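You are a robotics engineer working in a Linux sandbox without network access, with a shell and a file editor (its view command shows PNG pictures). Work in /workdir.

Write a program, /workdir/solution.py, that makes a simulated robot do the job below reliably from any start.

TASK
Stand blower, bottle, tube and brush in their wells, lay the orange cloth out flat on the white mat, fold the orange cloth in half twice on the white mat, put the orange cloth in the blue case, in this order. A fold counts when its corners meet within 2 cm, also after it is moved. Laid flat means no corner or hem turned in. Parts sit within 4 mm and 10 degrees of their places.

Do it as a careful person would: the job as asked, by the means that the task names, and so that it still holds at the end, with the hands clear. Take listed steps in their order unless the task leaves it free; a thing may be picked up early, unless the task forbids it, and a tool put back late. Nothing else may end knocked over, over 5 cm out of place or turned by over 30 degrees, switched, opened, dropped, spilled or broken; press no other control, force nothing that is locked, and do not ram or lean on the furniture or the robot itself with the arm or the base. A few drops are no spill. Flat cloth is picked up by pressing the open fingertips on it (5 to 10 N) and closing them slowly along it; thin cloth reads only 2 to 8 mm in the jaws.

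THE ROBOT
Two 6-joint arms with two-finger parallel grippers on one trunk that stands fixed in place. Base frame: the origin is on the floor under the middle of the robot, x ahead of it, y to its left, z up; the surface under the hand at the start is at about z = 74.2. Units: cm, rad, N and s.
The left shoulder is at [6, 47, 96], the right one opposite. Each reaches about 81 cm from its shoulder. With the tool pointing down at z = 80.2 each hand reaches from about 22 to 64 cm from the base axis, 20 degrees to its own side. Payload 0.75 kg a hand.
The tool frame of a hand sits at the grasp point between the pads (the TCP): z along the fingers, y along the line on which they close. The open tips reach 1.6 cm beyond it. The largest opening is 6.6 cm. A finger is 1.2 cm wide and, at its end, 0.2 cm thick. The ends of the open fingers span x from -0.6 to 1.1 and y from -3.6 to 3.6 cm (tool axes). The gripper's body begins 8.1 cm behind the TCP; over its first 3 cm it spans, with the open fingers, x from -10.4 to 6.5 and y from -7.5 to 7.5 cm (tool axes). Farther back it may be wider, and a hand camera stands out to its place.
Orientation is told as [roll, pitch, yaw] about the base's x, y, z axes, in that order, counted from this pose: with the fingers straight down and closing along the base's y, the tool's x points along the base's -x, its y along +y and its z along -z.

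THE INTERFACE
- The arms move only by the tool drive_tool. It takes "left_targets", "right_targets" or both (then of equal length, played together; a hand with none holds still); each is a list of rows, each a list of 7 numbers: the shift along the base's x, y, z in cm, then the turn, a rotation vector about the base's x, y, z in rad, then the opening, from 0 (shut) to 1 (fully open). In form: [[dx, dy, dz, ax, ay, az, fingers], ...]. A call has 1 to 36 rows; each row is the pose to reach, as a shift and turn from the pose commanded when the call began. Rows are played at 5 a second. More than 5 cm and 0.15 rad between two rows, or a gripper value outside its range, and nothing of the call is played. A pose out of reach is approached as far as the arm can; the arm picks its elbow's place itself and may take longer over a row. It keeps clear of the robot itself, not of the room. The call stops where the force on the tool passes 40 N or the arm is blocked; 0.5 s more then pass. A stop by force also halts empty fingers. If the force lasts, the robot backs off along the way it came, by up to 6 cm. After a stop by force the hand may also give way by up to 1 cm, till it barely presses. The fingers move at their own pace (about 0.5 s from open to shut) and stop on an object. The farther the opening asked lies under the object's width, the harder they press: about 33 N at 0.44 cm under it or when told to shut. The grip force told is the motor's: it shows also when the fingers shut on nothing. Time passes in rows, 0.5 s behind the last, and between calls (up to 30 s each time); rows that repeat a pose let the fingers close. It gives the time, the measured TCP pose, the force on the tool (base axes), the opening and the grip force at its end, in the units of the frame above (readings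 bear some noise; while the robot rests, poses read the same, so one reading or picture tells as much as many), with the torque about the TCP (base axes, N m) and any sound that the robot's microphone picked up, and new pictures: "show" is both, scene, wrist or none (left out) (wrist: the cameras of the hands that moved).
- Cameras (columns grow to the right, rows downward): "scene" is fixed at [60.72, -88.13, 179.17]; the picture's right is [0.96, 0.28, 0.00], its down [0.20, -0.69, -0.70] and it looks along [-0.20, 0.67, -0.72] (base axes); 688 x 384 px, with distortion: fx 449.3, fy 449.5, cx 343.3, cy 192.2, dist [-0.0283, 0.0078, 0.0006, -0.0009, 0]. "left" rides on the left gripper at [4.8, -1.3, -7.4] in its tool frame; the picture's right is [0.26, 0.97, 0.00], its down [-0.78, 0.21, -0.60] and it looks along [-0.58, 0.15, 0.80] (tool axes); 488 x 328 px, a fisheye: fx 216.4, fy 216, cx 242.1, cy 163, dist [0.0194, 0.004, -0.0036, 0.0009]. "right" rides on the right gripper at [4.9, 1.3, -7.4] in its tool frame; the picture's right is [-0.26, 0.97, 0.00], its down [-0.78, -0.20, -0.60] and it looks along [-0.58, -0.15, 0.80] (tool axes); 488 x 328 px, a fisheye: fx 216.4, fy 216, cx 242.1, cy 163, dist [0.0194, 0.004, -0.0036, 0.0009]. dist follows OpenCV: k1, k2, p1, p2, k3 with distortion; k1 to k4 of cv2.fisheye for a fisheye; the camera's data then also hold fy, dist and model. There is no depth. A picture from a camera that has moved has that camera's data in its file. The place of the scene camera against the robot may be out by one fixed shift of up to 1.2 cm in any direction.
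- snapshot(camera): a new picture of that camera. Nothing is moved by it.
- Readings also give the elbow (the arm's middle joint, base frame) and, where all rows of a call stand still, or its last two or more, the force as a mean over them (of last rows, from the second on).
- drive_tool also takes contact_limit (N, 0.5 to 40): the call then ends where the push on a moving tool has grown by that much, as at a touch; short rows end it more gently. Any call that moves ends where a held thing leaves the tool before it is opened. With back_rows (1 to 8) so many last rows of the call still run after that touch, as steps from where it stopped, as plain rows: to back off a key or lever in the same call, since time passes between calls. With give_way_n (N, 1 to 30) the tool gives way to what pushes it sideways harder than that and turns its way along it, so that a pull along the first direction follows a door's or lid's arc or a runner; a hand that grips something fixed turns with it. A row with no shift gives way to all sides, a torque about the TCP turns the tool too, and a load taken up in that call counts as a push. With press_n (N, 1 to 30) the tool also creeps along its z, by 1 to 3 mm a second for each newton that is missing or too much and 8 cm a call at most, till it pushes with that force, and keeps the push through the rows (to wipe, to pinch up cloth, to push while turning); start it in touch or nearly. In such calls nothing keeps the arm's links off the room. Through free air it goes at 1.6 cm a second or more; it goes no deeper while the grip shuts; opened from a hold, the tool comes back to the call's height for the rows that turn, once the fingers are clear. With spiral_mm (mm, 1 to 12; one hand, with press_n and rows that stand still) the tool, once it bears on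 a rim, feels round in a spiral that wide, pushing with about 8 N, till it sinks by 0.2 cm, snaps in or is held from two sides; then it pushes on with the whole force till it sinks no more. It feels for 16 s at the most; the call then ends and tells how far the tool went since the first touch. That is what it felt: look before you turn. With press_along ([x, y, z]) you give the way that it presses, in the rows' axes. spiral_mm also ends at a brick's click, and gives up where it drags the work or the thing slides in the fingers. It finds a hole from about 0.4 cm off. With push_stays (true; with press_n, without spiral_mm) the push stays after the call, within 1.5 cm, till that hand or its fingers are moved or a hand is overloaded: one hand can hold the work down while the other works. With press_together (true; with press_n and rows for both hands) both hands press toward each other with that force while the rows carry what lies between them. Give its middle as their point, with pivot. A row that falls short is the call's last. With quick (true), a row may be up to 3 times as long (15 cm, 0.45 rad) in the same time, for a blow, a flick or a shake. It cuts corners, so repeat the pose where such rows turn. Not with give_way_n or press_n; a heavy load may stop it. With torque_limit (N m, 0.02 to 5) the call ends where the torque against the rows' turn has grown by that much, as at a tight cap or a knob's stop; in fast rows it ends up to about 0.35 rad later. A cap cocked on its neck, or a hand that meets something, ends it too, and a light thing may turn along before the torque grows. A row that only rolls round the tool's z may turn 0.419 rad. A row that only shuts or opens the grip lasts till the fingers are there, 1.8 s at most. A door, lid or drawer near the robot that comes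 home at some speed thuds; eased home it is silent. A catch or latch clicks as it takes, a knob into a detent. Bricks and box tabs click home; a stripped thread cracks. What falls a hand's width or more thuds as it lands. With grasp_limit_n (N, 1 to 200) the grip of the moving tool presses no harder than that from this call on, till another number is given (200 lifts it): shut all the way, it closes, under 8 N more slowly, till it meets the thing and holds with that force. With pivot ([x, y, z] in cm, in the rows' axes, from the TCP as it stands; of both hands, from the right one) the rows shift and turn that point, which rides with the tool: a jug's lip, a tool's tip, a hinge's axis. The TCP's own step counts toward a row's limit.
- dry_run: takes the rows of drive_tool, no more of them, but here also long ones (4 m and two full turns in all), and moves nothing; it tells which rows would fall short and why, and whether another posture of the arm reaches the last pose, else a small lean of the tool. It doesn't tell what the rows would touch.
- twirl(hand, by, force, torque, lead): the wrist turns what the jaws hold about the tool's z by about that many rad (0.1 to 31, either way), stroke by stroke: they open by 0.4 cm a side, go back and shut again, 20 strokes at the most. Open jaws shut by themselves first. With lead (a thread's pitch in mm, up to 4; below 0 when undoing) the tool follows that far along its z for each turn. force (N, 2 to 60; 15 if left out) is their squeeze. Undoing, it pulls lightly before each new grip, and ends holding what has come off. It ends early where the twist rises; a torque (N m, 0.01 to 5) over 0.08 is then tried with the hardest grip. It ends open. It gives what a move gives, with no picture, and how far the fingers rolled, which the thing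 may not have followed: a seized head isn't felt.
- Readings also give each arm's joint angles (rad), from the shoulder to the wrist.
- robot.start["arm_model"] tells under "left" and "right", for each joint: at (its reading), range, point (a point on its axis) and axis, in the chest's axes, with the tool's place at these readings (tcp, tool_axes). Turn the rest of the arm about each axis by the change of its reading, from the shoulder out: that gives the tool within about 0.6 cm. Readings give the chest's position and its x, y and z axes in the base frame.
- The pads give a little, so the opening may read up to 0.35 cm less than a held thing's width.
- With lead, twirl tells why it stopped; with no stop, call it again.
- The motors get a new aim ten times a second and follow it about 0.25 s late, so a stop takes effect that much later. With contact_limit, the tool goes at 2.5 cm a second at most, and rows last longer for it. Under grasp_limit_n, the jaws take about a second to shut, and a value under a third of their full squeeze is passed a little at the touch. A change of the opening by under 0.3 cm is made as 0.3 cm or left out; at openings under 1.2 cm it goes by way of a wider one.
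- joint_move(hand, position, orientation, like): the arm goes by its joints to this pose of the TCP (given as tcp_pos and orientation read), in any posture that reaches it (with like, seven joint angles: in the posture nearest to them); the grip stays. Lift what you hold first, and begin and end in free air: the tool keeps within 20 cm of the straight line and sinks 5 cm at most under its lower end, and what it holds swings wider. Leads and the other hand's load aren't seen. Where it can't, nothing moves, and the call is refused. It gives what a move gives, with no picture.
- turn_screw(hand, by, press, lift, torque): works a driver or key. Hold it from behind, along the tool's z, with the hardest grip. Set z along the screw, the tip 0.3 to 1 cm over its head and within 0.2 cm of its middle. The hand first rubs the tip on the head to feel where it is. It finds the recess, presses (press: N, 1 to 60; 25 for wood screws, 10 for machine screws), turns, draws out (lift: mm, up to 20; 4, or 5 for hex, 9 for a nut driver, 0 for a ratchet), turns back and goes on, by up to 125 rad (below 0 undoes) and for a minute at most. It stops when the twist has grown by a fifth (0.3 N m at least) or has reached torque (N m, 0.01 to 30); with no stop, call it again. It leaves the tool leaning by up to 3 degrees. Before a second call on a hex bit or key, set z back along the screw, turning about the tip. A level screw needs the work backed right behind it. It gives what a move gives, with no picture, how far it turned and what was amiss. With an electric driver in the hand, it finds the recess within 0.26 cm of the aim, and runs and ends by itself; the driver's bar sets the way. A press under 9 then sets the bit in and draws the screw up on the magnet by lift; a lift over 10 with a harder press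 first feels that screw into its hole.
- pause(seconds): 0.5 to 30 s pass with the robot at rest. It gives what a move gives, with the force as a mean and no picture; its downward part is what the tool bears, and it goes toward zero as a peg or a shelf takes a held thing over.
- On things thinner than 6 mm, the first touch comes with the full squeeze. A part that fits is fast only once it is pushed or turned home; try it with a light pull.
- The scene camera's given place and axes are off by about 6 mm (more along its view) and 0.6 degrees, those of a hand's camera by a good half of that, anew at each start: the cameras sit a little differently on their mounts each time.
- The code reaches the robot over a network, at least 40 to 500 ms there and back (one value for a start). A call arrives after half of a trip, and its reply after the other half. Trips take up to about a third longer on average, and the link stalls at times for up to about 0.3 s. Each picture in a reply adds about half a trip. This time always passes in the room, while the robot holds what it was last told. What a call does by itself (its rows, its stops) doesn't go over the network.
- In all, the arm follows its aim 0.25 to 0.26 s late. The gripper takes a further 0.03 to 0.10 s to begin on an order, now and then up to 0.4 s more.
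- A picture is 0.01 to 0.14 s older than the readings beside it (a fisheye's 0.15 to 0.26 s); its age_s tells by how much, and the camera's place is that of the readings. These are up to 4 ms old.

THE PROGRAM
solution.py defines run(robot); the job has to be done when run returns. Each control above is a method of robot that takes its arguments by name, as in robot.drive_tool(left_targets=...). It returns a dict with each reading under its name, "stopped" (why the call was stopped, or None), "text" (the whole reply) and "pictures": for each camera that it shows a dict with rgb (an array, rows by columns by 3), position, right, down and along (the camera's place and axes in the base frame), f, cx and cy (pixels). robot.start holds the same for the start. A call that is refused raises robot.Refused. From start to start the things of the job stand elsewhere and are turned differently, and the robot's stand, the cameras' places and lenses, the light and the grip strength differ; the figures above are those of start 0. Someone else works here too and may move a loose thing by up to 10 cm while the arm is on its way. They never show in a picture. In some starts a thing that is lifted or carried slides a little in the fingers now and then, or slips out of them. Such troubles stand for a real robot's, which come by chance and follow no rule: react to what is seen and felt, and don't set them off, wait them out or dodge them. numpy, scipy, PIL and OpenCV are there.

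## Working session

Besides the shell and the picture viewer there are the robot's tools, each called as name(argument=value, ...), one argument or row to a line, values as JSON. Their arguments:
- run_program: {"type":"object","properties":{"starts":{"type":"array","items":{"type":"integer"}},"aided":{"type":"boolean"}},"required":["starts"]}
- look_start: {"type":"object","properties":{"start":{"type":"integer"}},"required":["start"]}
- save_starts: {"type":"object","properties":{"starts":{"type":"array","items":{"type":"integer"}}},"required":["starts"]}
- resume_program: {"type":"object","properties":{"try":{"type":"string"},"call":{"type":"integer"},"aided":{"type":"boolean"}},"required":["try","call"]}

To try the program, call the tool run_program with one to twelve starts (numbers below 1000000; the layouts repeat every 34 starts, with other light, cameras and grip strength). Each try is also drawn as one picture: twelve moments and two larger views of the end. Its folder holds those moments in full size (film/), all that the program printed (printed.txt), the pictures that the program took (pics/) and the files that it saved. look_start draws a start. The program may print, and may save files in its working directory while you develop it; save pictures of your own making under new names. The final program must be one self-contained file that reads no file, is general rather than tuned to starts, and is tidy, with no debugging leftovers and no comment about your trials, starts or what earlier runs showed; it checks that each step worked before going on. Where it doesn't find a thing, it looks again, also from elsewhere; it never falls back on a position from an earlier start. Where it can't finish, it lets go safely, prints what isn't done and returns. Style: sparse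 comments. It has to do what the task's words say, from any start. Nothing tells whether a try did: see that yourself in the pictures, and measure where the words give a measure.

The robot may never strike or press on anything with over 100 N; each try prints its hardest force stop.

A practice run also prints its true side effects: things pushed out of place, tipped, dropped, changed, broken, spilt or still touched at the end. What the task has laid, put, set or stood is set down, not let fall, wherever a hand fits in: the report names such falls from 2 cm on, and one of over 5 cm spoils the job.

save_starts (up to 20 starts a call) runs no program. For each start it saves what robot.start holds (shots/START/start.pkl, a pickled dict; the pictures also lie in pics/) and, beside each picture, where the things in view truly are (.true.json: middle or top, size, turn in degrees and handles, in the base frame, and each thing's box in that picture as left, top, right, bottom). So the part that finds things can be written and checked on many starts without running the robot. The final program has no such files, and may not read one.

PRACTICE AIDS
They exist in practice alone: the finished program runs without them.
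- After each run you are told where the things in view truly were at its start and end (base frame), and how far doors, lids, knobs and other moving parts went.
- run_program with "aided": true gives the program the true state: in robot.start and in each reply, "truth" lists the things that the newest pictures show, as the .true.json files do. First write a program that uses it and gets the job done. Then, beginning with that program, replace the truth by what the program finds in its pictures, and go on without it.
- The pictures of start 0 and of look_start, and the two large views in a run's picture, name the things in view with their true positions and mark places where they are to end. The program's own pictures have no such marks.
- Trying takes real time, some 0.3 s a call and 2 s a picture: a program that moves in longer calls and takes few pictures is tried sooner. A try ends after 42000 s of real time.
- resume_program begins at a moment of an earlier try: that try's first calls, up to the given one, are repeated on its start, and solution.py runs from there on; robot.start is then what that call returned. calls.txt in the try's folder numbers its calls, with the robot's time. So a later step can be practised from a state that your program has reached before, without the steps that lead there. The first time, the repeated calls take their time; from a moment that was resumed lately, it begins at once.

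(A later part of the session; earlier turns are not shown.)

```bash
cd /workdir && sed -n 72,502p src/d_items.py
```

```text
                yield view

    def note_heap(self, view):
        grid = Grid(self.mat.point(0, 30), (24, 30), 1.0)
        cloth = ndimage.binary_opening(likeness(grid.draw(view, view.colours(), TABLE_Z + 2))[..., ORANGE] > 0.5, np.ones((4, 4)))
        if cloth.sum() > 60:
            xy = grid.xy[::2, ::2][cloth[::2, ::2]]
            self.heap = np.c_[at_height(xy, TABLE_Z + 2), np.ones(len(xy))]

    def ground(self, item, point):
        """The height of what the item rests on at this point."""
        if self.case.gap(point) > 0:
            return self.mat.ground(point)
        on_foam = self.case.local(point)[0] > Case.HALF and norm((point - self.case.well(item))[:2]) > 1.2
        return Case.FOAM if on_foam else Case.FLOOR

    def find(self, item, views, fallen=False):
        return item.find(views, self.mat, self.ground, fallen or not item.upright)

    def locate(self, item, fallen=False):
        """Finds the item, and on the way the others that stand about."""
        views = []
        for view in self.lookouts(item.foot):
            views = views[-1:] + [view]
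            self.note_heap(view)
            found = [other for other in self.items if other not in self.packed and self.find(other, views, fallen and other is item)]
            log("locate", item.name, [(o.name, o.foot, o.axis[2].round(1), round(o.share, 2)) for o in found])  #D
            if item in found and len(views) == 2:
                return
            fallen = fallen or (item.foot is not None and len(views) == 2)
        if fallen:
            raise Trouble(f"the {item.name} is nowhere to be seen")
        self.locate(item, True)

    def see_case(self, view):
        """Keeps the case's place if the picture shows it well enough."""
        free = [item.name for item in self.items if item not in self.packed]
        fits = [self.case.matched(view, free or list(Case.WELLS))] if self.case else [(0.0, None)]
        if fits[0][0] < 0.6 and (guess := Case.guess(view, self.mat)):
            fits.append(guess.matched(view, free or list(Case.WELLS)))
        share, case = max(fits, key=lambda fit: fit[0])
        log("  case", case and case.place, round(share, 2))  #D
        if share < (0.6 if free else 0.4):
            return False
        self.place_case(case)
        return True

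    def place_case(self, case):
        self.case = case
        for item in self.packed:
            item.foot = case.well(item)

    def locate_case(self):
        for height, swing in ((24, 0), (34, 0.6), (34, -0.6)):
            rough = self.case if self.case and not swing else Case.guess(self.scene(), self.mat)
            target = rough.point(Case.END - 3, 0, 0) if rough else self.mat.point(5, -30)
            view = self.look_at(self.right, target, height, swing)
            if view and self.see_case(view):
                return
        raise Trouble("the case's wells are not to be seen")

    # -- planning

    def room(self, pose, shape=HAND_CORNERS):
        """How far the hand's body keeps from the table, the case, the walls and the robot's stand."""
        corners = pose[0] + shape @ pose[1].T
        x, y = self.mat.local(corners).T
        below = np.where(self.case.gap(corners) < 5, Case.RIM - 1.5, TABLE_Z) if self.case else Case.RIM
        stand = np.maximum(corners[:, 0] - STAND_X, corners[:, 2] - STAND_Z)
        return min(FAR_WALL - x.max(), SIDE_WALL - y.max(), np.min(corners[:, 2] - below), stand.min())

    def obstacles(self, but=None):
        return np.vstack([self.heap] + [item.spheres() for item in self.items if item is not but and item.foot is not None])

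    @staticmethod
    def opening_for(item):
        return min(FULL_OPEN, item.width + 2.2)

    @staticmethod
    def grasp_pose(item, foot, yaw, tilt):
        R = attitude(yaw, tilt)
        return foot + item.hold * UP - R @ PAD, R

    @staticmethod
    def stand_off(item, pose):
        p, R = pose
        return p + (item.top - item.hold + 3) * UP - (3 + 5 * norm(R[:2, 2])) * np.cross(R[:, 1], UP), R

    def clearance(self, pose, above, opening, balls):
        gaps = [hand_gap((pose[0] + s * (above[0] - pose[0]), pose[1]), opening, balls) for s in (0, 0.3, 0.6, 1)]
        return min(*gaps, self.room(pose) - 1)

    def approach(self, arm, item, foot, tilts, opening, margin=0.0):
        """The clearest (yaw, tilt) at which the hand can hold the item standing at foot, or None."""
        balls, radial, options = self.obstacles(item), bearing(foot - arm.shoulder), []
        for swing, tilt in itertools.product(np.linspace(-1.5, 1.5, 21), tilts):
            pose = self.grasp_pose(item, foot, radial + swing, tilt)
            if arm.reach(pose) < EASY_REACH + 0.8 - margin:
                above = self.stand_off(item, pose)
                gap = self.clearance(pose, above, opening, balls)
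                if gap > 0.5 + 0.2 * margin:
                    cost = 2 * abs(tilt) + 0.2 * abs(swing) + 1.5 * max(0, 1.8 - gap) + 0.2 * max(0, arm.reach(pose) - 55)
                    options.append((cost, radial + swing, tilt, pose, above))
        for _, yaw, tilt, pose, above in sorted(options, key=lambda option: option[0]):
            if arm.reaches(pose, above):
                return yaw, tilt
        return None

    def mat_places(self, item, cost):
        """Places on the mat, the least crowded and costly first."""
        balls = self.obstacles(item)

        def crowding(foot):
            return max(0, 15 - np.min(norm((balls[:, :3] - foot)[:, :2]), initial=15)) + max(0, 8 - self.case.gap(foot))

        places = [self.mat.point(x, y) for x in np.arange(-16.5, 17, 1.5) for y in np.arange(-16.5, 17, 1.5)]
        return sorted(places, key=lambda foot: crowding(foot) + cost(foot))

    def free_place(self, arm, item, tilt, start, aside=False):
        """A place on the mat with the hand's yaw there: out of the way, or where the right hand can take the item."""
        def cost(foot):
            own = arm.reach(self.grasp_pose(item, foot, bearing(foot - arm.shoulder), tilt))
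            right = 0 if aside else norm((foot - self.right.shoulder)[:2])
            return max(0, own - 55) + max(0, right - 53) + 0.2 * norm(foot - self.mat.point(-6, 14 if aside else -4))

        for foot in self.mat_places(item, cost)[:400:2]:
            way = self.approach(arm, item, foot, [tilt], self.opening_for(item), 1.0)
            if way and arm.passes(start, self.grasp_pose(item, foot + 3 * UP, *way)):
                return foot, way[0]
        raise Trouble(f"there is no room on the mat for the {item.name}")

    def way_to_well(self, item):
        """How the right hand takes the item so that it can also stand it in its well, or None."""
        for margin, tilt in itertools.product((1.5, 0.5), np.arange(0, 0.75, 0.1)):
            way = self.approach(self.right, item, item.foot, [tilt], self.opening_for(item))
            if way and self.approach(self.right, item, self.case.well(item), [tilt], item.width + 0.9, margin):
                return way
        return None

    # -- holding

    def close_on(self, arm, item):
        width = 2 * item.radius(item.hold)
        self.fingers({arm: min(1.0, (width + 0.5) / FULL_OPEN)})
        self.fingers({arm: 0.0}, rows=1, grasp_limit_n=item.squeeze)
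        self.fingers({arm: 0.0}, rows=1)
        p, R = arm.pose
        foot, axis = (item.foot - p) @ R, item.axis @ R
        self.held, self.holder = (foot * [1, 0, 1], unit(axis * [1, 0, 1])), (arm, item)
        log("  closed", arm.opening, self.reading[arm.name + "_grasp_force"], foot, axis)  #D
        self.check_grip(arm, item)

    def check_grip(self, arm, item):
        if arm.opening < item.radius(item.hold):
            p, R = arm.pose
            item.foot = at_height(p + R @ self.held[0], TABLE_Z)
            raise Lost(f"the {item.name} is not in the hand")

    def inspect(self, arm, item):
        """Sees whether the item has slid or swung in the fingers; gives the picture."""
        self.check_grip(arm, item)
        view = self.look(arm)
        p, R = view.tool
        foot, axis, zero = p + R @ self.held[0], R @ self.held[1], np.zeros(3)
        slide, side = np.r_[axis, zero], np.r_[0.04 * R[:, 1], zero]
        swing = [np.r_[0.15 * np.cross(axis, R[:, 1]), zero], np.r_[zero, 0.08 * R[:, 1]]]
        squash = np.eye(3) - np.outer(R[:, 1], R[:, 1]) * np.clip(1 - (view.opening + 0.36) / item.width, 0, 0.3)
        fits = [item.match([view], foot, axis, np.array(freedom), reaches, squash) for freedom, reaches in (
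            ([0.1 * slide, side], (3, 1.5)), ([0.8 * slide, side], (16, 8, 3, 1.5)), ([0.8 * slide, side, *swing], (16, 8, 3, 1.5)))]
        best = np.argmax([fit[0][0] - handicap for fit, handicap in zip(fits, (0, 0.1, 0.2))])
        log("  held", view.opening, np.array([f[0][0] for f in fits]), best, (fits[2][1] - foot) @ R, (fits[2][2] - axis) @ R, tr(self, item, foot))  #D
        if best and fits[best][0][0] > 0.35:
            self.held = (fits[best][1] - p) @ R, fits[best][2] @ R
        self.askew = fits[best][0][0] <= 0.35 and not item.is_marked(view, foot, axis)
        if self.askew: log("  ASKEW")  #D
        return view

    def pick(self, arm, item, pose_for, above):
        """Takes the item at the pose that pose_for gives for it, coming from above."""
        self.take_turn(arm)
        self.rise(arm)
        self.go(arm, (at_height(above[0], max(above[0][2], 89)), above[1]), above, grip=1.0, step=3, rest=2)
        view, foot, axis = self.look(arm), item.foot, item.axis
        if not self.find(item, [view]) or norm(item.foot - foot) + 3 * norm(item.axis - axis) > 1.2:
            raise Lost(f"the {item.name} is not where it was")
        log("  before", item.foot - foot, round(item.share, 2), tr(self, item, item.foot))  #D
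        p, R = pose_for(item)
        self.fingers({arm: self.opening_for(item) / FULL_OPEN}, rows=1)
        if self.go(arm, (p + 3 * UP, R), (p + 1.2 * UP, R), step=1.5, contact_limit=14):
            raise Lost(f"something is in the way to the {item.name}")
        shares, foot, _ = item.match([self.look(arm)], item.foot, item.axis, 0.3 * np.eye(6)[:2])
        log("  around", foot - item.foot, shares, tr(self, item, foot), arm.pose[0] - p)  #D
        if shares[0] < 0.15:
            raise Lost(f"the {item.name} is not between the fingers")
        item.foot = foot
        self.lower(arm, pose_for(item), (0.7, 0.3, 0))
        self.close_on(arm, item)

    def pick_standing(self, arm, item, yaw, tilt):
        def pose_for(item):
            return self.grasp_pose(item, item.foot, yaw, tilt)

        self.pick(arm, item, pose_for, self.stand_off(item, pose_for(item)))

    def holding_pose(self, foot, yaw):
        """The pose at which the held item stands upright with its foot there."""
        in_hand, axis = self.held
        R = attitude(yaw, np.arctan2(-axis[0], -axis[2]))
        return foot - R @ in_hand, R

    def foot_in(self, pose):
        return pose[0] + pose[1] @ self.held[0]

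    def carry(self, arm, item, goal, lowest):
        """Takes the item to above a pose, its foot at lowest or as much higher as what is in the way needs."""
        balls, best = self.obstacles(item), (-np.inf, None)
        for z, inward in itertools.product(np.arange(lowest, TABLE_Z + 15, 1.5), (0, 7, 14)):
            first, last = ((p + (z - self.foot_in((p, R))[2]) * UP, R) for p, R in (arm.pose, goal))
            p, R = arm.sweep(first, last, [0.5])[0]
            via = p - inward * heading(bearing(p - arm.shoulder)), R
            poses = arm.sweep(first, via, np.linspace(0.16, 1, 11)) + arm.sweep(via, last, np.linspace(0, 0.84, 11))
            feet = np.array([self.foot_in(pose) for pose in poses])
            beside = norm(feet[:, None, :2] - balls[:, :2]) - (item.width / 2 if item.upright else item.top)
            gap = min(np.min(np.maximum(beside, z - balls[:, 2]) - balls[:, 3], initial=9),
                      z - np.where(self.case.gap(feet) < item.width, Case.RIM, MAT_Z).max(),
                      0.3 + min(hand_gap(pose, arm.opening, balls) for pose in poses))
            if gap > best[0] and all(arm.inverse(*pose) is not None for pose in [first, last] + poses[::3]):
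                best = gap, (first, via, last)
                if gap > 1.5:
                    break
        if best[0] < 0.3:
            raise OutOfReach(f"there is no way to carry the {item.name}")
        log("  carry at", z, inward, best[0], self.foot_in(goal))  #D
        self.go(arm, best[1][0], step=1.5)
        self.inspect(arm, item)
        self.go(arm, *best[1][1:], step=2, rest=2)

    def let_go(self, arm, item, opening):
        self.fingers({arm: min(1.0, (arm.opening + 0.7) / FULL_OPEN)}, rows=1)
        self.fingers({arm: min(1.0, opening / FULL_OPEN)}, rows=1, grasp_limit_n=200)
        self.held, (p, R) = None, arm.pose
        self.go(arm, (p + 2.5 * UP, R), self.stand_off(item, (p, R)), step=1.5)

    def set_down(self, arm, item, foot, yaw):
        self.carry(arm, item, self.holding_pose(foot, yaw), MAT_Z + 2)
        self.inspect(arm, item)
        self.lower(arm, self.holding_pose(foot, yaw), (1.1, 0.6))
        self.go(arm, self.holding_pose(foot - 0.2 * UP, yaw), step=0.3, contact_limit=9)
        log("  set", self.foot_in(arm.pose) - foot, arm.force, tr(self, item, foot))  #D
        item.foot, item.axis = at_height(self.foot_in(arm.pose), MAT_Z), UP
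        self.let_go(arm, item, self.opening_for(item))

    def put_back(self, arm, item):
        tilt = np.arctan2(-self.held[1][0], -self.held[1][2])
        self.set_down(arm, item, *self.free_place(arm, item, tilt, arm.pose))

    # -- the wells

    def press_home(self, item, yaw):
        """Lowers the held item into its well, but never the fingertips, which could not open there."""
        arm, rim = self.right, self.case.well(item) + Case.DEPTH * UP

        def depth():
            return rim[2] - self.foot_in(arm.pose)[2]

        def sink(goal, step, force):
            p, R = self.holding_pose(rim, yaw)
            spare = (p + R @ TIP - rim)[2] - 0.5 * abs(R[2, 0]) - 0.35
            return self.go(arm, (p - min(goal, spare) * UP, R), step=step, contact_limit=force)

        self.lower(arm, self.holding_pose(rim, yaw), (2.0, 1.2))
        self.inspect(arm, item)
        self.lower(arm, self.holding_pose(rim, yaw), (0.7, 0.35))
        log("  over", self.foot_in(arm.pose) - rim, tr(self, item, self.foot_in(arm.pose)), arm.force)  #D
        sink(1.1, 0.3, 9)
        log("  in", self.foot_in(arm.pose) - rim, arm.force)  #D
        if depth() < 0.6:
            self.call("drive_tool", right_targets=[[0.0] * 7] * 3, press_n=6, press_along=[0, 0, -1], spiral_mm=4)
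            log("  spiral", self.reading["stopped"], self.foot_in(arm.pose) - rim, arm.force, self.reading["t"])  #D
        self.inspect(arm, item)
        if 0.6 < depth() < Case.DEPTH - 0.25 and not self.askew:
            sink(Case.DEPTH + 0.1, 0.5, 10)
            self.inspect(arm, item)
        log("  home", self.foot_in(arm.pose) - self.case.well(item), arm.force, tr(self, item, self.case.well(item)))  #D
        return depth() > Case.DEPTH - 0.9 and not self.askew

    def insert(self, item):
        """Stands the held item in its well; gives whether it went in."""
        arm = self.right
        for _ in range(6):
            well = self.case.well(item)
            way = self.approach(arm, item, well, [np.arctan2(-self.held[1][0], -self.held[1][2])], item.width + 0.9)
            if not way:
                break
            yaw = way[0]
            self.carry(arm, item, self.holding_pose(well + heading(yaw), yaw), Case.RIM + 3)
            if not self.see_case(self.inspect(arm, item)):
                self.go(arm, (arm.pose[0] + 8 * UP, arm.pose[1]), rest=2)
                self.see_case(self.inspect(arm, item))
            elif norm(self.case.well(item) - well) < 1.0 and not self.askew and self.press_home(item, yaw):
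                item.foot, item.axis = self.case.well(item), UP
                self.let_go(arm, item, item.width + 0.9)
                return True
            if self.askew:
                break
        self.put_back(arm, item)
        return False

    def in_well(self, item):
        self.fingers({self.right: 1.0}, rows=1)
        view, well = self.look(self.right), self.case.well(item)
        shares, foot, _ = item.match([view], well, UP, 0.5 * np.eye(6)[:2])
        log("  in well", shares, foot - well, tr(self, item, well))  #D
        return shares[0] > 0.25 and norm(foot - well) < 0.6

    # -- fallen items

    def lying_pose(self, item, foot, axis, R):
        p = foot + item.hold * axis - R @ PAD
        lowest = (p + R @ TIP)[2] - 0.5 * abs(R[2, 0])
        return p + max(0, self.ground(item, p) + 0.15 - lowest) * UP, R

    def lying_grasp(self, arm, item, foot, axis, attitudes):
        """The first of these attitudes at which the hand can take the item lying there, or None."""
        balls = np.vstack([self.obstacles(item), self.case.spheres()])
        for R in attitudes:
            pose = self.lying_pose(item, foot, axis, R)
            above = pose[0] + 9 * UP, R
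            if self.clearance(pose, above, item.width + 1.5, balls) > 0.2 and arm.reaches(pose, above):
                return R
        return None

    def pick_lying(self, arm, item, R):
        def pose_for(item):
            return self.lying_pose(item, item.foot, item.axis, R)

        self.pick(arm, item, pose_for, (pose_for(item)[0] + 9 * UP, R))

    def stand_up(self, item):
        """A hand that leans over the item's top swings it upright; where none can, the item is first laid better."""
        def over_the_top(axis):
            return [attitude(bearing(axis), lean) for lean in (-0.72, -0.62, -0.52)]

        arms = sorted(self.arms, key=lambda arm: norm(item.foot - arm.shoulder))
        for arm in arms:
            R = self.lying_grasp(arm, item, item.foot, item.axis, over_the_top(item.axis))
            if R is not None:
                self.pick_lying(arm, item, R)
                return self.put_back(arm, item)
        leans = sorted(itertools.product(np.arange(-0.4, 0.66, 0.1), (0, 0.3, -0.3, 0.6, -0.6), (0, np.pi)),
                       key=lambda option: abs(option[0]) + 2 * abs(option[1]))
        for arm in arms:
            R = self.lying_grasp(arm, item, item.foot, item.axis, [attitude(bearing(item.axis) + skew + flip, lean) for lean, skew, flip in leans])
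            if R is not None:
                return self.lay_better(arm, item, R, over_the_top)
        raise Trouble(f"the fallen {item.name} is out of reach")

    def lay_better(self, arm, item, R, attitudes_for):
        along = np.cross(R[:, 1], UP) * np.sign(np.cross(R[:, 1], UP) @ item.axis)
        start = item.foot + item.hold * item.axis + 4 * UP, R
        for middle in self.mat_places(item, lambda place: 0.3 * norm(place - self.mat.point(-10, 7 * arm.side)))[:60]:
            for swing in (0, 0.5, -0.5, 1.0, -1.0, 1.4, -1.4, 1.9, -1.9):
                axis = heading(bearing(middle - arm.shoulder) + swing)
                foot = middle + item.width / 2 * UP - item.hold * axis
                goal = self.lying_pose(item, foot, axis, rot(UP * (bearing(axis) - bearing(along))) @ R)
                if (self.lying_grasp(arm, item, foot, axis, attitudes_for(axis)) is not None
                        and self.lying_grasp(arm, item, foot, axis, [goal[1]]) is not None and arm.passes(start, goal)):
                    self.pick_lying(arm, item, R)
                    self.carry(arm, item, goal, MAT_Z + item.width / 2 + 2)
                    self.lower(arm, goal, (1.0, 0.4, -0.1), contact_limit=10)
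                    item.foot, item.axis = foot, axis
                    return self.let_go(arm, item, self.opening_for(item))
        raise Trouble(f"there is no room on the mat for the fallen {item.name}")

    # -- the whole way of an item

    def fetch(self, item):
        """The left hand brings the item to the mat, or else sets aside what hems it in; gives whether it was the item."""
        others = [other for other in self.items if other not in self.packed and other.foot is not None and other.upright]
        for thing in sorted(others, key=lambda other: norm(other.foot - item.foot)):
            way = self.approach(self.left, thing, thing.foot, np.arange(0, 1.05, 0.1), self.opening_for(thing), 0.8)
            if way:
                start = self.grasp_pose(thing, thing.foot + 3 * UP, *way)
                foot, yaw = self.free_place(self.left, thing, way[1], start, thing is not item)
                log(thing.name, "left", way, foot, yaw)  #D
                self.pick_standing(self.left, thing, *way)
                self.set_down(self.left, thing, foot, yaw)
                return thing is item
        raise Trouble(f"the {item.name} is out of reach")

    def rid_hand(self):
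        """Sets a held item down on the mat, or else on whatever lies under it."""
        arm, item = self.holder
        try:
            self.put_back(arm, item)
        except Trouble:
            if self.held and arm.opening > item.radius(item.hold):
                p, R = arm.pose
                self.go(arm, (p + (TABLE_Z - self.foot_in((p, R))[2]) * UP, R), step=0.6, contact_limit=9)
                item.foot = self.foot_in(arm.pose)
            self.let_go(arm, item, FULL_OPEN)

    def pack(self, item):
        seen = False
        for _ in range(14):
            try:
                if not seen:
                    self.locate(item)
                seen = False
                if not item.upright:
                    self.stand_up(item)
                elif norm(item.foot - self.case.well(item)) < 1.2:
                    return self.packed.append(item)
                elif way := self.way_to_well(item):
                    log(item.name, "way", way, self.reading["t"])  #D
                    self.pick_standing(self.right, item, *way)
                    if self.insert(item) and self.in_well(item):
                        return self.packed.append(item)
                    self.locate_case()
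                else:
                    seen = self.fetch(item)
            except Lost as lost:
                log("LOST", lost, self.reading["t"])  #D
                self.held = None
                self.fingers({arm: max(arm.grip, 0.5) for arm in self.arms}, grasp_limit_n=200)
            except OutOfReach:
                log("UNREACHED", traceback.format_exc()[-400:])  #D
                if self.held:
                    self.rid_hand()
                self.park(*self.arms)
        raise Trouble(f"the {item.name} is not in its well")
```

```bash
cd /workdir && cat > f2log.py <<'E'
import sys,glob,re,numpy as np
for d in sorted(sum([glob.glob(f'runs/{a}*') for a in sys.argv[1:]],[])):
    L=open(d+'/log.txt').read().split('\n')
    for i,l in enumerate(L):
        if l.startswith('STEP second_fold'):
            P=lambda s:np.array([[float(x) for x in m.split()] for m in re.findall(r'\d:\(([^)]*)\)',s)])
            j=max(k for k in range(i) if L[k].startswith('STEP first_fold')) if any(x.startswith('STEP first_fold') for x in L[:i]) else i
            h=P(L[i-1]); f=P(L[j-1]); o=np.lexsort((h[:,2],h[:,0]>0)) # near low, near top, far low, far top
            out=f"{d[-3:]} {re.search(r'CALL .(\d+)',L[i-2])[1]} flat z{f[o,2]} half n{(h[o[1]]-h[o[0]]).round(1)} f{(h[o[3]]-h[o[2]]).round(1)}"
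            for m in L[i+1:]:
                if m.startswith('STEP'): break
                if m.startswith('  HELD'): out+=' held '+' '.join(m.split()[-2:])
                if m.startswith('  FOLDED'): q=P(m); q=q[o[[3,1,0]]]-q[o[2]]; out+=' Q '+''.join(str(x.round(1)) for x in q)+' '+re.search(r'max \S+',m)[0]
                if m.startswith('LOST'): out+=' LOST'
            print(re.sub(r'\[ +','[',re.sub(r' +',' ',out)))
E
python3 f2log.py 246; for s in 122:12 123:29 130:16 121:25 127:18 124:13 125:26; do grep -A2 "^SEEN ${s#*:} " runs/246_start${s%:*}/log.txt | cut -c1-160 | sed -E 's/ +/ /g'; done
```

```text
121 645 flat z[0.1 1.7 0.1 1.1] half n[0.5 -0.3 0.8] f[-0.3 -0.9 0.8] held 0.71 0.27 Q [-0.2 -0.7 0.3][-0.1 0.8 -0.1][-1. 1.4 -0.1] max 2.3
124 473 flat z[0.9 0.5 0.1 0.1] half n[-1.9 1.3 0.9] f[-1.2 0.2 0.3] held 0.46 0.28 Q [-0.9 0.3 0.1][0.8 -0.3 0. ][-1.1 -0.5 1.9] max 2.7
125 673 flat z[1.3 0.1 0.3 0.1] half n[0. -0.3 0.6] f[0.4 -0.1 0.1] held 0.57 0.25 Q [0.1 -0.1 -0.1][0.4 -0.5 0.6][-1.4 -0.3 2.2] max 2.8
126 607 flat z[0.1 0.1 0.8 0.7] half n[0.4 0. 0.1] f[0. -0.5 1.2] held 0.68 0.25 Q [0.1 -0.5 1. ][0.7 -0.1 1.2][-0.6 0.6 1.5] max 1.7
127 597 flat z[0.1 0.7 0.1 0.1] half n[-0.6 0. 0.5] f[-1.1 0.1 0.2] held 1.51 0.23 Q [-1.2 0.1 0.2][1.1 -0.9 0.5][-0.4 -0.7 1.2] max 2.5
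127 870 flat z[0.1 0.4 1.1 0.2] half n[0.1 0.1 0.3] f[0.8 1.4 0.2] held 0.62 0.23 Q [1.1 1.4 0.3][1.5 1.6 0.4][0.6 1.6 0.8] max 2.2
129 530 flat z[0.4 0.4 0.9 0.4] half n[0.5 0.3 0.5] f[0.3 -0.1 0.6] held 0.41 0.3 LOST
129 716 flat z[1. 0.1 0.1 0.2] half n[0.3 0.3 0.2] f[-0.8 0. 0.2] held 1.15 0.24 LOST
129 889 flat z[0.2 1.1 0.1 0.1] half n[0.5 0. 1.3] f[-0.3 0.1 0. ] held 1.0 0.24 LOST
130 513 flat z[0.9 0.4 0.1 0.1] half n[0.3 0.2 0.5] f[0.2 0.3 0.2] held 0.36 0.25 Q [0.2 0.2 0.2][0.4 -0.4 0.3][0.1 -0.7 0.6] max 1.0
130 816 flat z[0.1 0.5 0.3 0.2] half n[-0.2 -0.2 0.2] f[-0.7 0.2 0.8] held 0.85 0.25 Q [-0.5 0.1 0.3][0.7 -1. 1.2][-1. -0.5 1. ] max 1.9
131 450 flat z[0.1 0.2 0.1 0.2] half n[0.4 0.1 0.2] f[0.5 0. 0.2] held 0.47 0.24 Q [0.7 0.1 0.2][1. 0.1 0.3][0.7 -0.1 0.5] max 1.0
SEEN 12 897.9 area 426 True (0.5, 76.1) 0:0.59*2 1:0.83 2:0.79 3:0.24*0
 shape 1 [14.76 28.82 14.76 29.4 ] [0.57 0.22 0.21 1.33] 0.46 CALL [467]
 true mid [32.42 3.96] 0:(-0.2 14.8 0.1) 1:(0.4 14.5 1.9) 2:(-0.4 -14.6 0.4) 3:(0.3 -14.8 0.2) pairs [ 1.92 29.15 0.75 29.6 29.4 29.35] [] top 76.1
SEEN 29 1426.0 area 414 True (0.5, 75.2) 0:0.71 1:0.79 2:0.60*2 3:0.82*0
 shape 1 [30.01 14.27 30.42 12.97] [0.19 0.48 0.39 0.32] 0.26 CALL [776]
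 true mid [41.14 9.39] 0:(-15.2 -0.4 0.1) 1:(14.0 1.2 0.8) 2:(14.7 1.0 0.1) 3:(-13.3 -1.8 0.1) pairs [29.25 1.01 28.14 2.36 29.93 27.47] [] top 75.2
SEEN 16 1062.6 area 224 False (0.26, 76.1) 0:0.61 1:0.63 2:0.77 3:0.82*3
 shape 2 [14.81 15.05 14.79 15.14] [0.38 0.23 0.25 0.16] 0.18 CALL [586]
 true mid [ 35.73 -24.89] 0:(0.1 -0.1 1.3) 1:(0.1 0.3 0.7) 2:(-0.2 0.1 0.6) 3:(0.0 -0.2 0.4) pairs [0.72 0.37 0.41 0.91 0.79 0.59] [(0.0, 24.7)] top 76.1
SEEN 25 1248.5 area 225 True (0.27, 76.1) 0:0.54 1:0.34 2:0.18*3 3:0.57
 shape 2 [14.77 16.62 14.69 14.52] [0.52 0.87 1.03 0.54] 0.55 CALL [679]
 true mid [52.82 12.87] 0:(-0.7 1.0 0.1) 1:(0.3 -0.4 0.2) 2:(0.1 -1.1 0.5) 3:(0.2 0.4 0.1) pairs [1.72 0.79 1.56 1.08 2.28 0.81] [] top 76.1
SEEN 18 1078.5 area 220 True (0.26, 77.1) 0:0.68 1:0.22 2:0.00*0 3:0.00*2 4:0.77
 shape 2 [14.54 14.43 16.11 14.77] [0.5 0.86 1.4 0.46] 0.42 CALL [631]
 true mid [51.51 11.36] 0:(1.2 -0.5 0.7) 1:(-1.1 0.5 0.4) 2:(0.1 0.4 0.2) 3:(-0.3 -0.3 1.4) pairs [2.53 1.22 1.45 1.67 1.51 1.51] [] top 77.1
SEEN 13 1053.8 area 217 True (0.27, 76.5) 0:0.65 1:0.21 2:0.51*0 3:0.77
 shape 2 [14.74 14.25 15.56 14.8 ] [0.61 0.61 0.58 0.56] 0.4 CALL [507]
 true mid [53.04 10.44] 0:(0.3 0.1 0.1) 1:(-0.6 0.4 0.2) 2:(1.1 -0.2 0.1) 3:(-0.8 -0.4 2.0) pairs [0.95 1.81 2.69 2.25 0.85 1.98] [] top 76.5
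SEEN 26 1319.8 area 216 True (0.26, 76.8) 0:0.92 1:0.89 2:0.76*2 3:0.88
 shape 2 [14.68 14.53 15. 14.64] [0.23 0.27 0.45 0.27] 0.07 CALL [707]
 true mid [52.99 11.55] 0:(0.6 -0.3 1.0) 1:(-1.2 -0.1 2.6) 2:(0.3 0.1 0.3) 3:(0.2 0.2 0.4) pairs [2.42 2.75 0.17 0.88 0.86 2.62] [] top 76.8
```

```bash
cd /workdir && python3 notes.py 6 260 13 246_121:25 246_124:13,14 246_125:26,27 246_126:19 246_127:18,35 246_130:15,16,31 246_131:12
```

```text
(no output)
```

View /workdir/v/a.png

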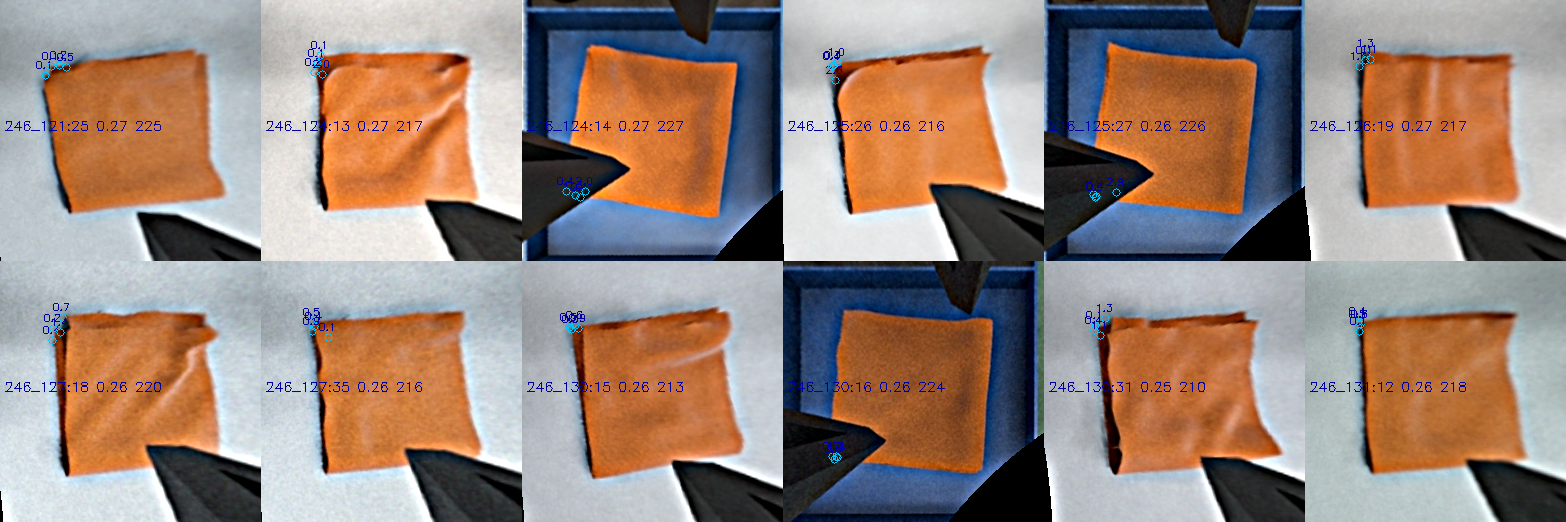

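```bash
cd /workdir && cat > zlog.py <<'E'
import sys,glob,re,numpy as np
P=lambda s:np.array([[float(x) for x in m.split()] for m in re.findall(r'\d:\(([^)]*)\)',s)])
for d in sorted(sum([glob.glob(f'runs/{a}*') for a in sys.argv[1:]],[])):
    L=open(d+'/log.txt').read().split('\n'); out=[]; step=''; way=0; H=[]
    for i,l in enumerate(L):
        if l.startswith('STEP'): step=l.split()[1]; way=0
        if l.startswith('lay'): way=float(l.split()[-2]); rk=''.join(re.search(r'\[(\d), (\d)\]',l).groups())
        if l.startswith('SEEN'):
            op=float(re.search(r'\(([\d.]+),',l)[1]); p=P(L[i+2]); f=L[i+1].split()[1]
            if op>.84: out.append(l.split()[1]+('L'+rk if way else step[:2])+':'+','.join('%d'%round(z*10)+'*'*int(way*x>0) for x,y,z in p))
            if f=='1':
                o=np.argsort(np.linalg.norm(p-p[0],axis=1)); a,b=p[o[1]]-p[0],p[max(o[2:])]-p[min(o[2:])]
                H.append(l.split()[1]+step[:2]+':%.1f,%.1f'%(np.hypot(*a[:2]),np.hypot(*b[:2])))
    print(d[-3:],' '.join(out)); print('     half',' '.join(H))
E
python3 zlog.py 246
```

```text
121 6L01:1*,1*,1,21 7L00:1*,1*,1,21 8L00:1*,1*,8,21 9sm:2,1,8,21 10sm:4,1,9,21 11sm:2,1,6,21 12sm:1,1,6,18 15L01:1,1,11*,12* 16sm:1,1,9,14 17sm:1,1,10,14 18sm:1,1,10,17 19sm:1,1,11,17 20sq:1,1,11,17 30L00:12,3*,1*,1 31sm:13,3,1,1 32sm:14,3,1,1
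     half 21fi:0.7,0.5 22cr:0.4,1.0 23tu:0.6,1.2 24sl:0.6,0.9 33fi:1.2,0.3 34cr:1.0,0.2 35tu:0.4,0.3
122 6L10:5*,12,3,1* 7sm:5,14,2,1 8sm:2,14,2,1 9sm:2,17,2,1 10sm:2,13,3,1 11sm:4,14,3,1 30L00:5,3*,1*,1 31L10:1*,1*,2,1
     half 12fi:0.7,0.7
123 5L20:3,1,19*,8* 6L00:1*,1*,16,17 7sm:1,1,16,17 8sm:1,1,16,17 9sm:1,1,17,18 10sm:1,1,13,7 11sm:1,1,12,8 12L01:1,2*,8*,14 13L03:1,4,4*,8* 19L00:1,1,7*,1* 21L00:1*,1*,9,11 22sm:1,1,9,11 23sm:1,1,9,11 24sm:1,1,9,11 25sm:1,1,10,11
     half 26fi:3.0,0.8 27cr:2.9,1.0 28tu:2.7,0.7 29tu:2.4,0.7
124 6L30:1,1*,4*,8 7sm:1,1,4,9 8sm:1,1,5,9
     half 9fi:1.1,2.5 10cr:1.3,2.3 11tu:1.3,2.3 12sl:1.2,2.3
125 4L01:1*,1,1,11* 5sm:1,1,1,9 6sm:2,1,1,6 7L00:2*,1*,1,8 8sq:5,1,1,10 9sm:4,1,1,9 10sm:4,1,1,14 11sm:4,1,1,14 12sm:3,1,1,11 13sm:3,1,1,13 14sq:3,1,1,12 18L01:3*,23,1,1* 19sq:3,23,1,1 20sm:3,13,1,1 21sm:1,13,1,3
     half 22fi:4.4,0.7 23cr:4.1,0.7 24tu:4.0,0.4 25sl:0.3,0.4
126 6L00:1*,4,1,11* 7L03:1,5,1*,4* 8L00:2*,2*,14,6 9L00:2*,5*,8,6 10L00:2*,1*,8,5 11L00:1*,4,19,4* 12sm:1,4,19,6 13sm:1,1,8,7
     half 14fi:0.8,0.2 15cr:0.5,0.3 16tu:0.5,0.6 17tu:0.4,0.6 18sl:0.4,0.5
127 8L01:6,1,1*,1* 9L10:6*,1*,1,1 10sm:6,1,1,1 11sm:6,1,1,1 12sm:7,1,1,1 13sm:7,1,1,1 22L00:8,1*,1*,11 23L03:3*,6*,1,11 24sq:3,5,1,11 25sm:2,4,1,11 26sm:2,4,1,12 27sm:2,4,1,11 28sm:3,4,1,11 29sm:2,5,1,11 30sm:2,4,1,11
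     half 14fi:0.9,1.1 15cr:0.8,1.1 16tu:0.7,1.1 17sl:0.6,1.1 31fi:2.4,0.9 32cr:2.0,0.1 33tu:1.7,0.2 34sl:1.6,0.1
128 
     half 
129 3L00:4,9*,4*,3 4sm:4,9,4,4 5sm:4,9,3,4 6sm:4,9,4,4 14L02:1*,9*,1,3 15L00:1*,9*,1,4 16sm:1,9,1,2 17sm:1,10,1,2 25L00:2*,10,1,2* 26sm:2,10,1,2 27sm:2,10,1,1 28sm:2,11,1,1
     half 7fi:0.5,0.5 8cr:0.3,0.6 9tu:0.3,0.5 10sl:0.3,0.6 11se:0.2,2.6 18fi:1.1,0.4 19cr:1.1,0.2 20tu:0.9,0.4 21sl:0.8,0.4 22se:0.9,2.8 29fi:0.4,0.7 30cr:0.4,0.3 31tu:0.4,0.3 32sl:0.5,0.3 33se:3.5,0.3
130 5L01:16,1*,1*,1 6sm:12,1,1,1 7sm:12,3,1,1 8sm:9,4,1,1 22L00:4*,15*,5,1 23sm:3,2,5,1 24sq:3,1,6,1 25sm:3,2,3,1 26sm:5,2,3,1
     half 9fi:1.2,1.1 10cr:0.5,0.4 11tu:0.4,0.4 12sl:0.4,0.2 13tu:0.3,0.3 14sl:0.4,0.4 27fi:0.4,0.7 28cr:0.4,0.7 29tu:0.2,0.7 30sl:0.3,0.7
131 5L00:1,2*,2*,2 6sm:1,2,1,1 7sm:1,2,2,1
     half 8fi:1.1,0.9 9cr:0.4,0.4 10tu:0.3,0.6 11sl:0.4,0.5
154 
     half 
```

```bash
cd /workdir && cat > corner.py <<'E'
def quad_of(c):
    o=cc(c); m=o.mean(0); return sorted(range(4),key=lambda i:wrap(bearing(o[i]-m)))
def run(robot):
    V.update(popq()); log('SEEN 0 VARIANT',V); e=Exp(robot,'/workdir/runs/%s/packed'%V['state'])
    def body(c):
        c.cloth_at=c.mat.centre; c.see_cloth(); ix=quad_of(c)
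        for far,along_y,out,inset,width,drift in V['do']:
            q=cc(c)[ix]; z0=q[:,2]-MAT_Z; q=at_height(q,MAT_Z); grips={}; m=q.mean(0); c.wary=False
            for arm,i in zip(c.arms,(2,1) if far else (3,0)):
                w,n=(unit(q[j]-q[i]) for j in ((3-i,i^1) if along_y else (i^1,3-i)))
                tip=q[i]+.3*z0[i]*unit(q[i]-m)
                gs=[Grip(tip+(out+width/2)*w+inset*n,bearing(w)+f,width,drift*width/2*w) for f in (0,np.pi)]
                grips[arm]=min([g for g in gs if c.can_take(arm,g)],key=lambda g:abs(c.twist(arm,g.point,g.closing)))
            c.hover(grips); who=[2,1] if far else [3,0]
            try:
                c.pinch(grips,squeeze=V.get('squeeze',15)); op=[a.opening for a in c.arms]
                r=[(cc(c)[ix][i]-a.tip)@np.array([unit(grips[a].drift),np.cross(UP,unit(grips[a].drift)),UP]).T for a,i in zip(c.arms,who)]
                for a in c.arms: near(c,'pinch',a)
                c.unpinch(grips)
            except Lost: op=r='missed'
            for a in c.arms: near(c,'after',a)
            log('T',(far,along_y,out,inset,width,drift),z0[who],'->',(cc(c)[ix][:,2]-MAT_Z)[who],op,r)
    record(e.c,robot,body)
E
./build.sh corner.py; echo '[{"state":"139_start120","do":[[0,1,-0.5,1.0,3.8,1],[1,1,-0.5,1.0,3.8,1],[0,1,0.7,1.3,3.6,1],[1,1,1.4,1.3,3.6,1],[0,1,0.2,0.8,3.6,1],[1,1,0.2,0.8,3.6,1]]}]' > queue.json
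```

```text
(no output)
```

resume_program(
  try="139_start120",
  call=442,
  aided=true,
)

```text
start 120: the program ran to its end; ended at 857 s after 85 calls; force stops 0; side effects: none; picture: runs/247_start120/film.png
truly, at the start (base frame, cm): black air blower middle [43.0, 38.0, 79.4], turned 105.0 degrees; white spray bottle middle [55.1, 36.8, 79.1], turned 38.0 degrees; yellow swab tube middle [45.3, 46.8, 78.2], turned 92.0 degrees; red keyboard brush middle [37.6, 35.6, 78.6], turned -68.0 degrees; orange cloth middle [25.6, 47.8, 76.0], its own corners [[22.5, 44.8, 74.1], [29.2, 38.8, 74.1], [20.9, 43.3, 77.3], [30.2, 59.4, 74.1]], 21% lying open; white mat top [38.5, 11.0, 74.2], turned -90.0 degrees; blue case top [32.0, -22.5, 74.4], turned -90.0 degrees; blue case middle [35.2, -22.5, 75.5], turned -90.0 degrees
truly, at the end (base frame, cm): black air blower middle [46.5, -14.6, 79.8], turned 39.0 degrees; white spray bottle middle [46.7, -20.7, 79.5], turned -25.0 degrees; yellow swab tube middle [46.5, -26.1, 78.6], turned 27.0 degrees; red keyboard brush middle [46.6, -31.1, 79.0], turned -93.0 degrees; orange cloth middle [40.1, 8.9, 74.5], its own corners [[53.5, 23.4, 74.3], [26.9, 21.7, 74.7], [26.7, -5.6, 74.3], [54.7, -4.8, 74.3]], 93% lying open; blue case top [32.0, -22.5, 74.4], turned -90.0 degrees; blue case middle [35.2, -22.5, 75.5], turned -90.0 degrees
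```

```bash
cd /workdir; G='^T|FAIL|Error' ./show.sh 247
```

```text
== runs/247_start120
T (0, 1, -0.5, 1.0, 3.8, 1) [0.1 0.8] -> [0.3 0.8] [0.26, 0.19] [([-0.02, -0.9 ,  0.16]), ([-0.13,  0.52,  1.4 ])]
T (1, 1, -0.5, 1.0, 3.8, 1) [1.  0.1] -> [0.3 0.3] [0.22, 0.26] [([ 0.09,  0.58, -0.11]), ([-0.07, -0.66,  0.25])]
T (0, 1, 0.7, 1.3, 3.6, 1) [0.2 0.8] -> [0.7 0.2] [0.74, 0.19] [([-0.56, -1.55, -0.01]), ([-1.44,  0.68, -0.05])]
T (1, 1, 1.4, 1.3, 3.6, 1) [0.6 0.1] -> [0.4 0.2] [0.26, 0.29] [([-1.39,  1.28, -0.11]), ([-2.11, -1.68,  0.21])]
T (0, 1, 0.2, 0.8, 3.6, 1) [0.9 0.1] -> [0.5 0.2] [0.26, 0.26] [([-0.01, -0.24,  0.57]), ([-0.17,  0.79,  0.01])]
T (1, 1, 0.2, 0.8, 3.6, 1) [0.2 0.2] -> [0.1 0.1] [0.26, 0.22] [([ 0.05,  0.83, -0.16]), ([-1.39, -0.58, -0.32])]
```

View /workdir/v/a.png

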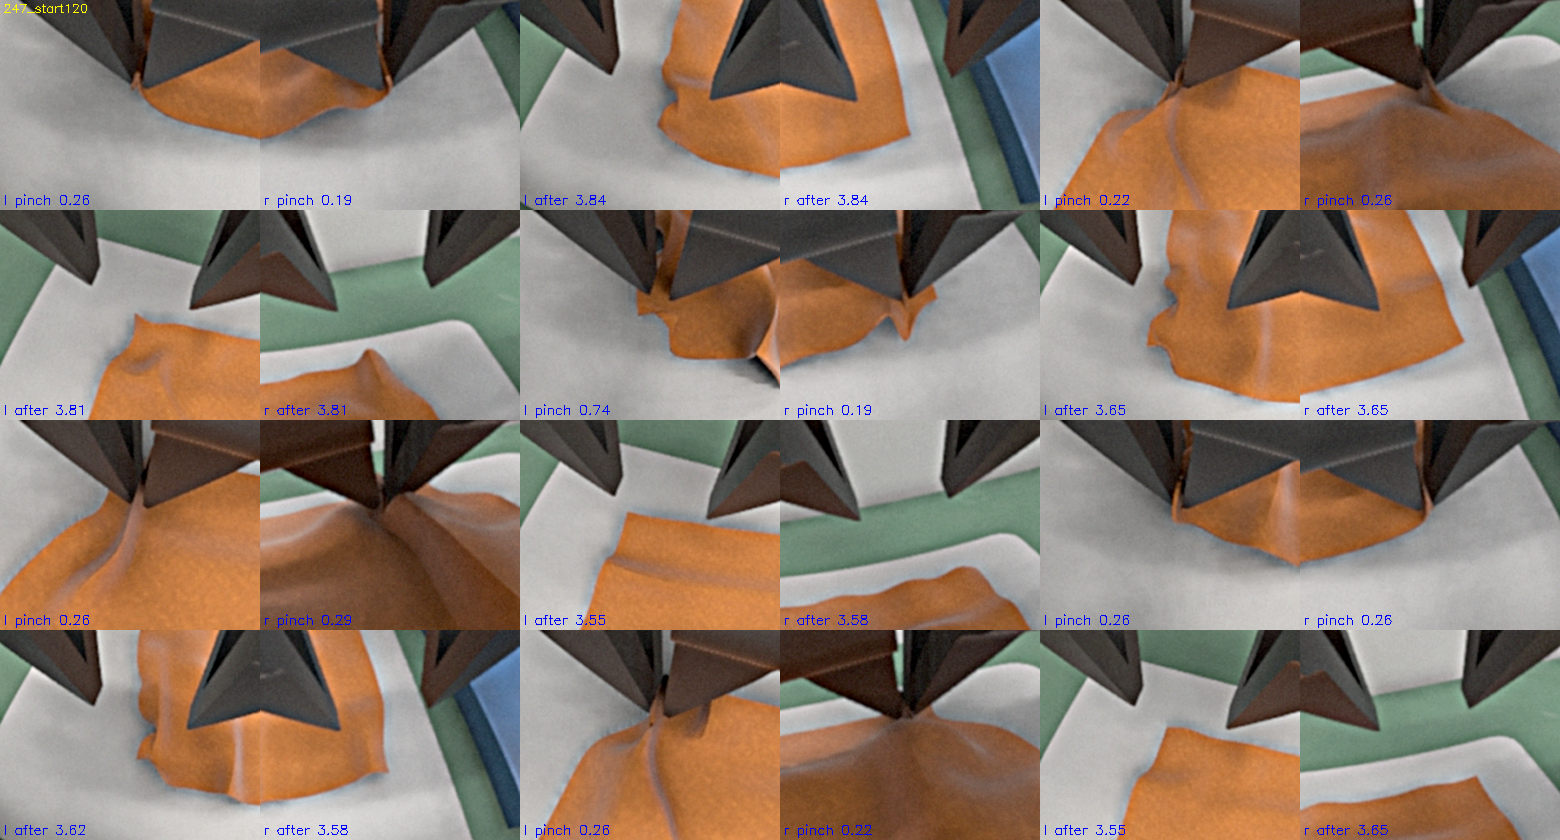

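```bash
cd /workdir && cat > t38.py <<'E'
from lib import *
def rise(o,corner):
    g=Grid(corner,4,.1); out=np.sign(corner[1]-o.centre[1]); way=unit(at_height(corner-o.centre,0.)*[.35,1,0]); R=[];S=[]
    for v in o.views:
        rgb=g.draw(v,v.colours(),MAT_Z+.1); c=is_orange(rgb); un=~c&~((rgb.max(-1)>85)|(greenness(rgb)>.06))
        close=norm(g.xy-corner[:2])<3.5
        if (un&close).mean()>.15 or not (c&close).any(): continue
        R.append(np.sort(g.xy[c&close]@way[:2])[-6:].mean()); S.append((corner-v.p)@way/(v.p[2]-MAT_Z))
    if len(R)<2 or np.ptp(S)<.5: return None
    return np.polyfit(S,R,1)[0]
rows=[]
for f in sorted(glob.glob('runs/246_*/note*.pkl')+glob.glob('runs/139_*/note*.pkl')):
    n=load(f)
    if n['open']<.93: continue
    o=Outline(n['views'],n['centre'])
    for k,(q,d) in enumerate(zip(o.quad(),o.dents()[0])):
        t=n['own'][norm(n['own']-q).argmin()]; r=rise(o,q); rows.append((k,t[2]-MAT_Z,d,np.nan if r is None else r))
R=np.array(rows); np.save('v/rise.npy',R)
print('unseen by corner',[np.isnan(R[R[:,0]==k,3]).mean().round(2) for k in range(4)])
R=R[~np.isnan(R[:,3])]
for a,b in ((-1,.15),(.15,.35),(.35,.55),(.55,.75),(.75,.95),(.95,1.25),(1.25,1.55),(1.55,3)):
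    m=(R[:,1]>a)&(R[:,1]<=b); print(a,b,m.sum(),'rise',np.percentile(R[m,3],[0,10,50,90,100]),'dent',np.percentile(R[m,2],[10,50,90]))
E
python3 t38.py
```

```text
unseen by corner [np.float64(0.94), np.float64(0.0), np.float64(0.0), np.float64(1.0)]
-1 0.15 143 rise [-0.53 -0.21 -0.03  0.31  1.  ] dent [0.14 0.53 1.1 ]
0.15 0.35 34 rise [-0.17 -0.16  0.08  0.47  1.04] dent [0.18 0.54 1.07]
0.35 0.55 32 rise [-0.1   0.01  0.22  0.41  0.88] dent [0.16 0.33 0.86]
0.55 0.75 18 rise [-0.04  0.05  0.22  0.48  0.5 ] dent [-0.    0.46  0.77]
0.75 0.95 25 rise [0.04 0.27 0.44 0.65 0.74] dent [0.07 0.53 0.97]
0.95 1.25 26 rise [0.06 0.12 0.5  0.64 0.71] dent [0.23 0.7  1.17]
1.25 1.55 25 rise [0.44 0.45 0.66 0.98 1.12] dent [0.47 0.7  1.11]
1.55 3 21 rise [0.47 0.5  0.65 1.01 1.41] dent [0.55 0.8  2.23]
```

```bash
cd /workdir && for s in 123:9 121:20 122:11 125:21 124:8 126:12; do echo $s $(grep -A2 "^SEEN ${s#*:} " runs/246_start${s%:*}/log.txt | tail -2| cut -c1-130 | sed -E 's/ +/ /g'); done;  echo '[{"state":"139_start103","do":[[1,1,0.3,1.0,3.6,1],[0,1,0.3,1.0,3.6,1],[1,0,0.3,1.0,3.6,1],[1,1,0.3,1.0,5,1]]},{"state":"246_start123","do":[[1,1,0.3,1.0,4.4,1],[0,1,0.3,1.0,4.4,1],[1,0,0.3,1.0,4.4,1],[0,0,0.3,1.0,4.4,1]]}]' > queue.json
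```

```text
123:9 shape 0 [29.18 28.68 28.74 29.26] [0.28 1.11 0.55 0.01] 0.78 CALL [436] true mid [45.99 5.64] 0:(-14.3 -15.2 0.1) 1:(-14.3 14.2 0.1) 2:(13.9 14.3 1.7) 3:(14.7 -13.4 1.8) pairs [29.3 28.25 27.71 29.
121:20 shape 0 [29.32 29.15 28.71 28.42] [0.81 0.38 0.6 0.29] 0.33 CALL [597] true mid [45.47 5.42] 0:(14.6 -14.5 0.1) 1:(14.3 15.0 0.1) 2:(-14.7 13.9 1.1) 3:(-14.1 -14.3 1.7) pairs [29.5 29.04 28.21 28.
122:11 shape 0 [29.35 29.02 29.07 28.73] [0.34 0.42 0.26 0.62] 0.19 CALL [452] true mid [46.69 -0.64] 0:(14.1 14.7 0.4) 1:(-14.3 14.3 1.4) 2:(-14.6 -14.6 0.3) 3:(14.8 -14.5 0.1) pairs [28.42 28.92 29.4 29.
125:21 shape 0 [29.37 29.03 29.26 29.37] [0.34 0.74 0.58 0.24] 0.13 CALL [623] true mid [46.29 2.32] 0:(-15.0 -14.2 0.1) 1:(14.2 -14.6 1.3) 2:(15.0 13.6 0.1) 3:(-14.3 15.2 0.3) pairs [29.23 28.34 29.34 29.
124:8 shape 0 [28.89 28.96 28.72 29.44] [0.04 0.27 0.32 0.57] 0.28 CALL [424] true mid [44.26 -0.31] 0:(15.5 14.2 0.1) 1:(-14.0 14.8 0.1) 2:(-15.1 -14.1 0.5) 3:(13.7 -14.8 0.9) pairs [29.51 28.92 28.81 29.
126:12 shape 0 [29.6 28.73 29.02 29.21] [0.53 0.7 0.45 0.39] 0.61 CALL [533] true mid [43.28 1.17] 0:(-14.3 -14.9 0.1) 1:(14.8 -14.2 0.4) 2:(13.7 14.7 1.9) 3:(-14.3 14.6 0.6) pairs [29.11 28.96 28.03 29.
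```

resume_program(
  try="242_start103",
  call=515,
  aided=true,
)

```text
start 103: the program ran to its end; ended at 1010 s after 57 calls; force stops 0; side effects: none; picture: runs/248_start103/film.png
truly, at the start (base frame, cm): black air blower middle [44.8, 33.2, 79.4], turned -48.0 degrees; white spray bottle middle [61.9, 18.7, 79.1], turned 99.0 degrees; yellow swab tube middle [59.5, 29.5, 78.2], turned -56.0 degrees; red keyboard brush middle [47.5, 23.5, 78.6], turned -104.0 degrees; orange cloth middle [27.5, 35.3, 76.0], its own corners [[22.1, 35.2, 74.1], [24.6, 24.2, 75.1], [25.7, 30.3, 82.1], [35.4, 47.2, 74.1]], 26% lying open; white mat top [38.5, 1.0, 74.2], turned -90.0 degrees; blue case top [32.0, -32.5, 74.4], turned -90.0 degrees; blue case middle [35.3, -32.5, 75.5], turned -90.0 degrees
truly, at the end (base frame, cm): black air blower middle [46.5, -24.6, 79.8], turned -123.0 degrees; white spray bottle middle [46.5, -30.7, 79.5], turned 24.0 degrees; yellow swab tube middle [46.6, -36.2, 78.6], turned -109.0 degrees; red keyboard brush middle [46.7, -41.2, 79.0], turned -122.0 degrees; orange cloth middle [39.5, 1.7, 74.5], its own corners [[25.2, -12.0, 74.5], [26.2, 16.0, 74.3], [53.6, 15.7, 74.3], [51.1, -10.3, 75.2]], 93% lying open; white mat top [38.5, 1.0, 74.2], turned -90.0 degrees; blue case top [32.0, -32.5, 74.4], turned -90.0 degrees; blue case middle [35.3, -32.5, 75.5], turned -90.0 degrees
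```

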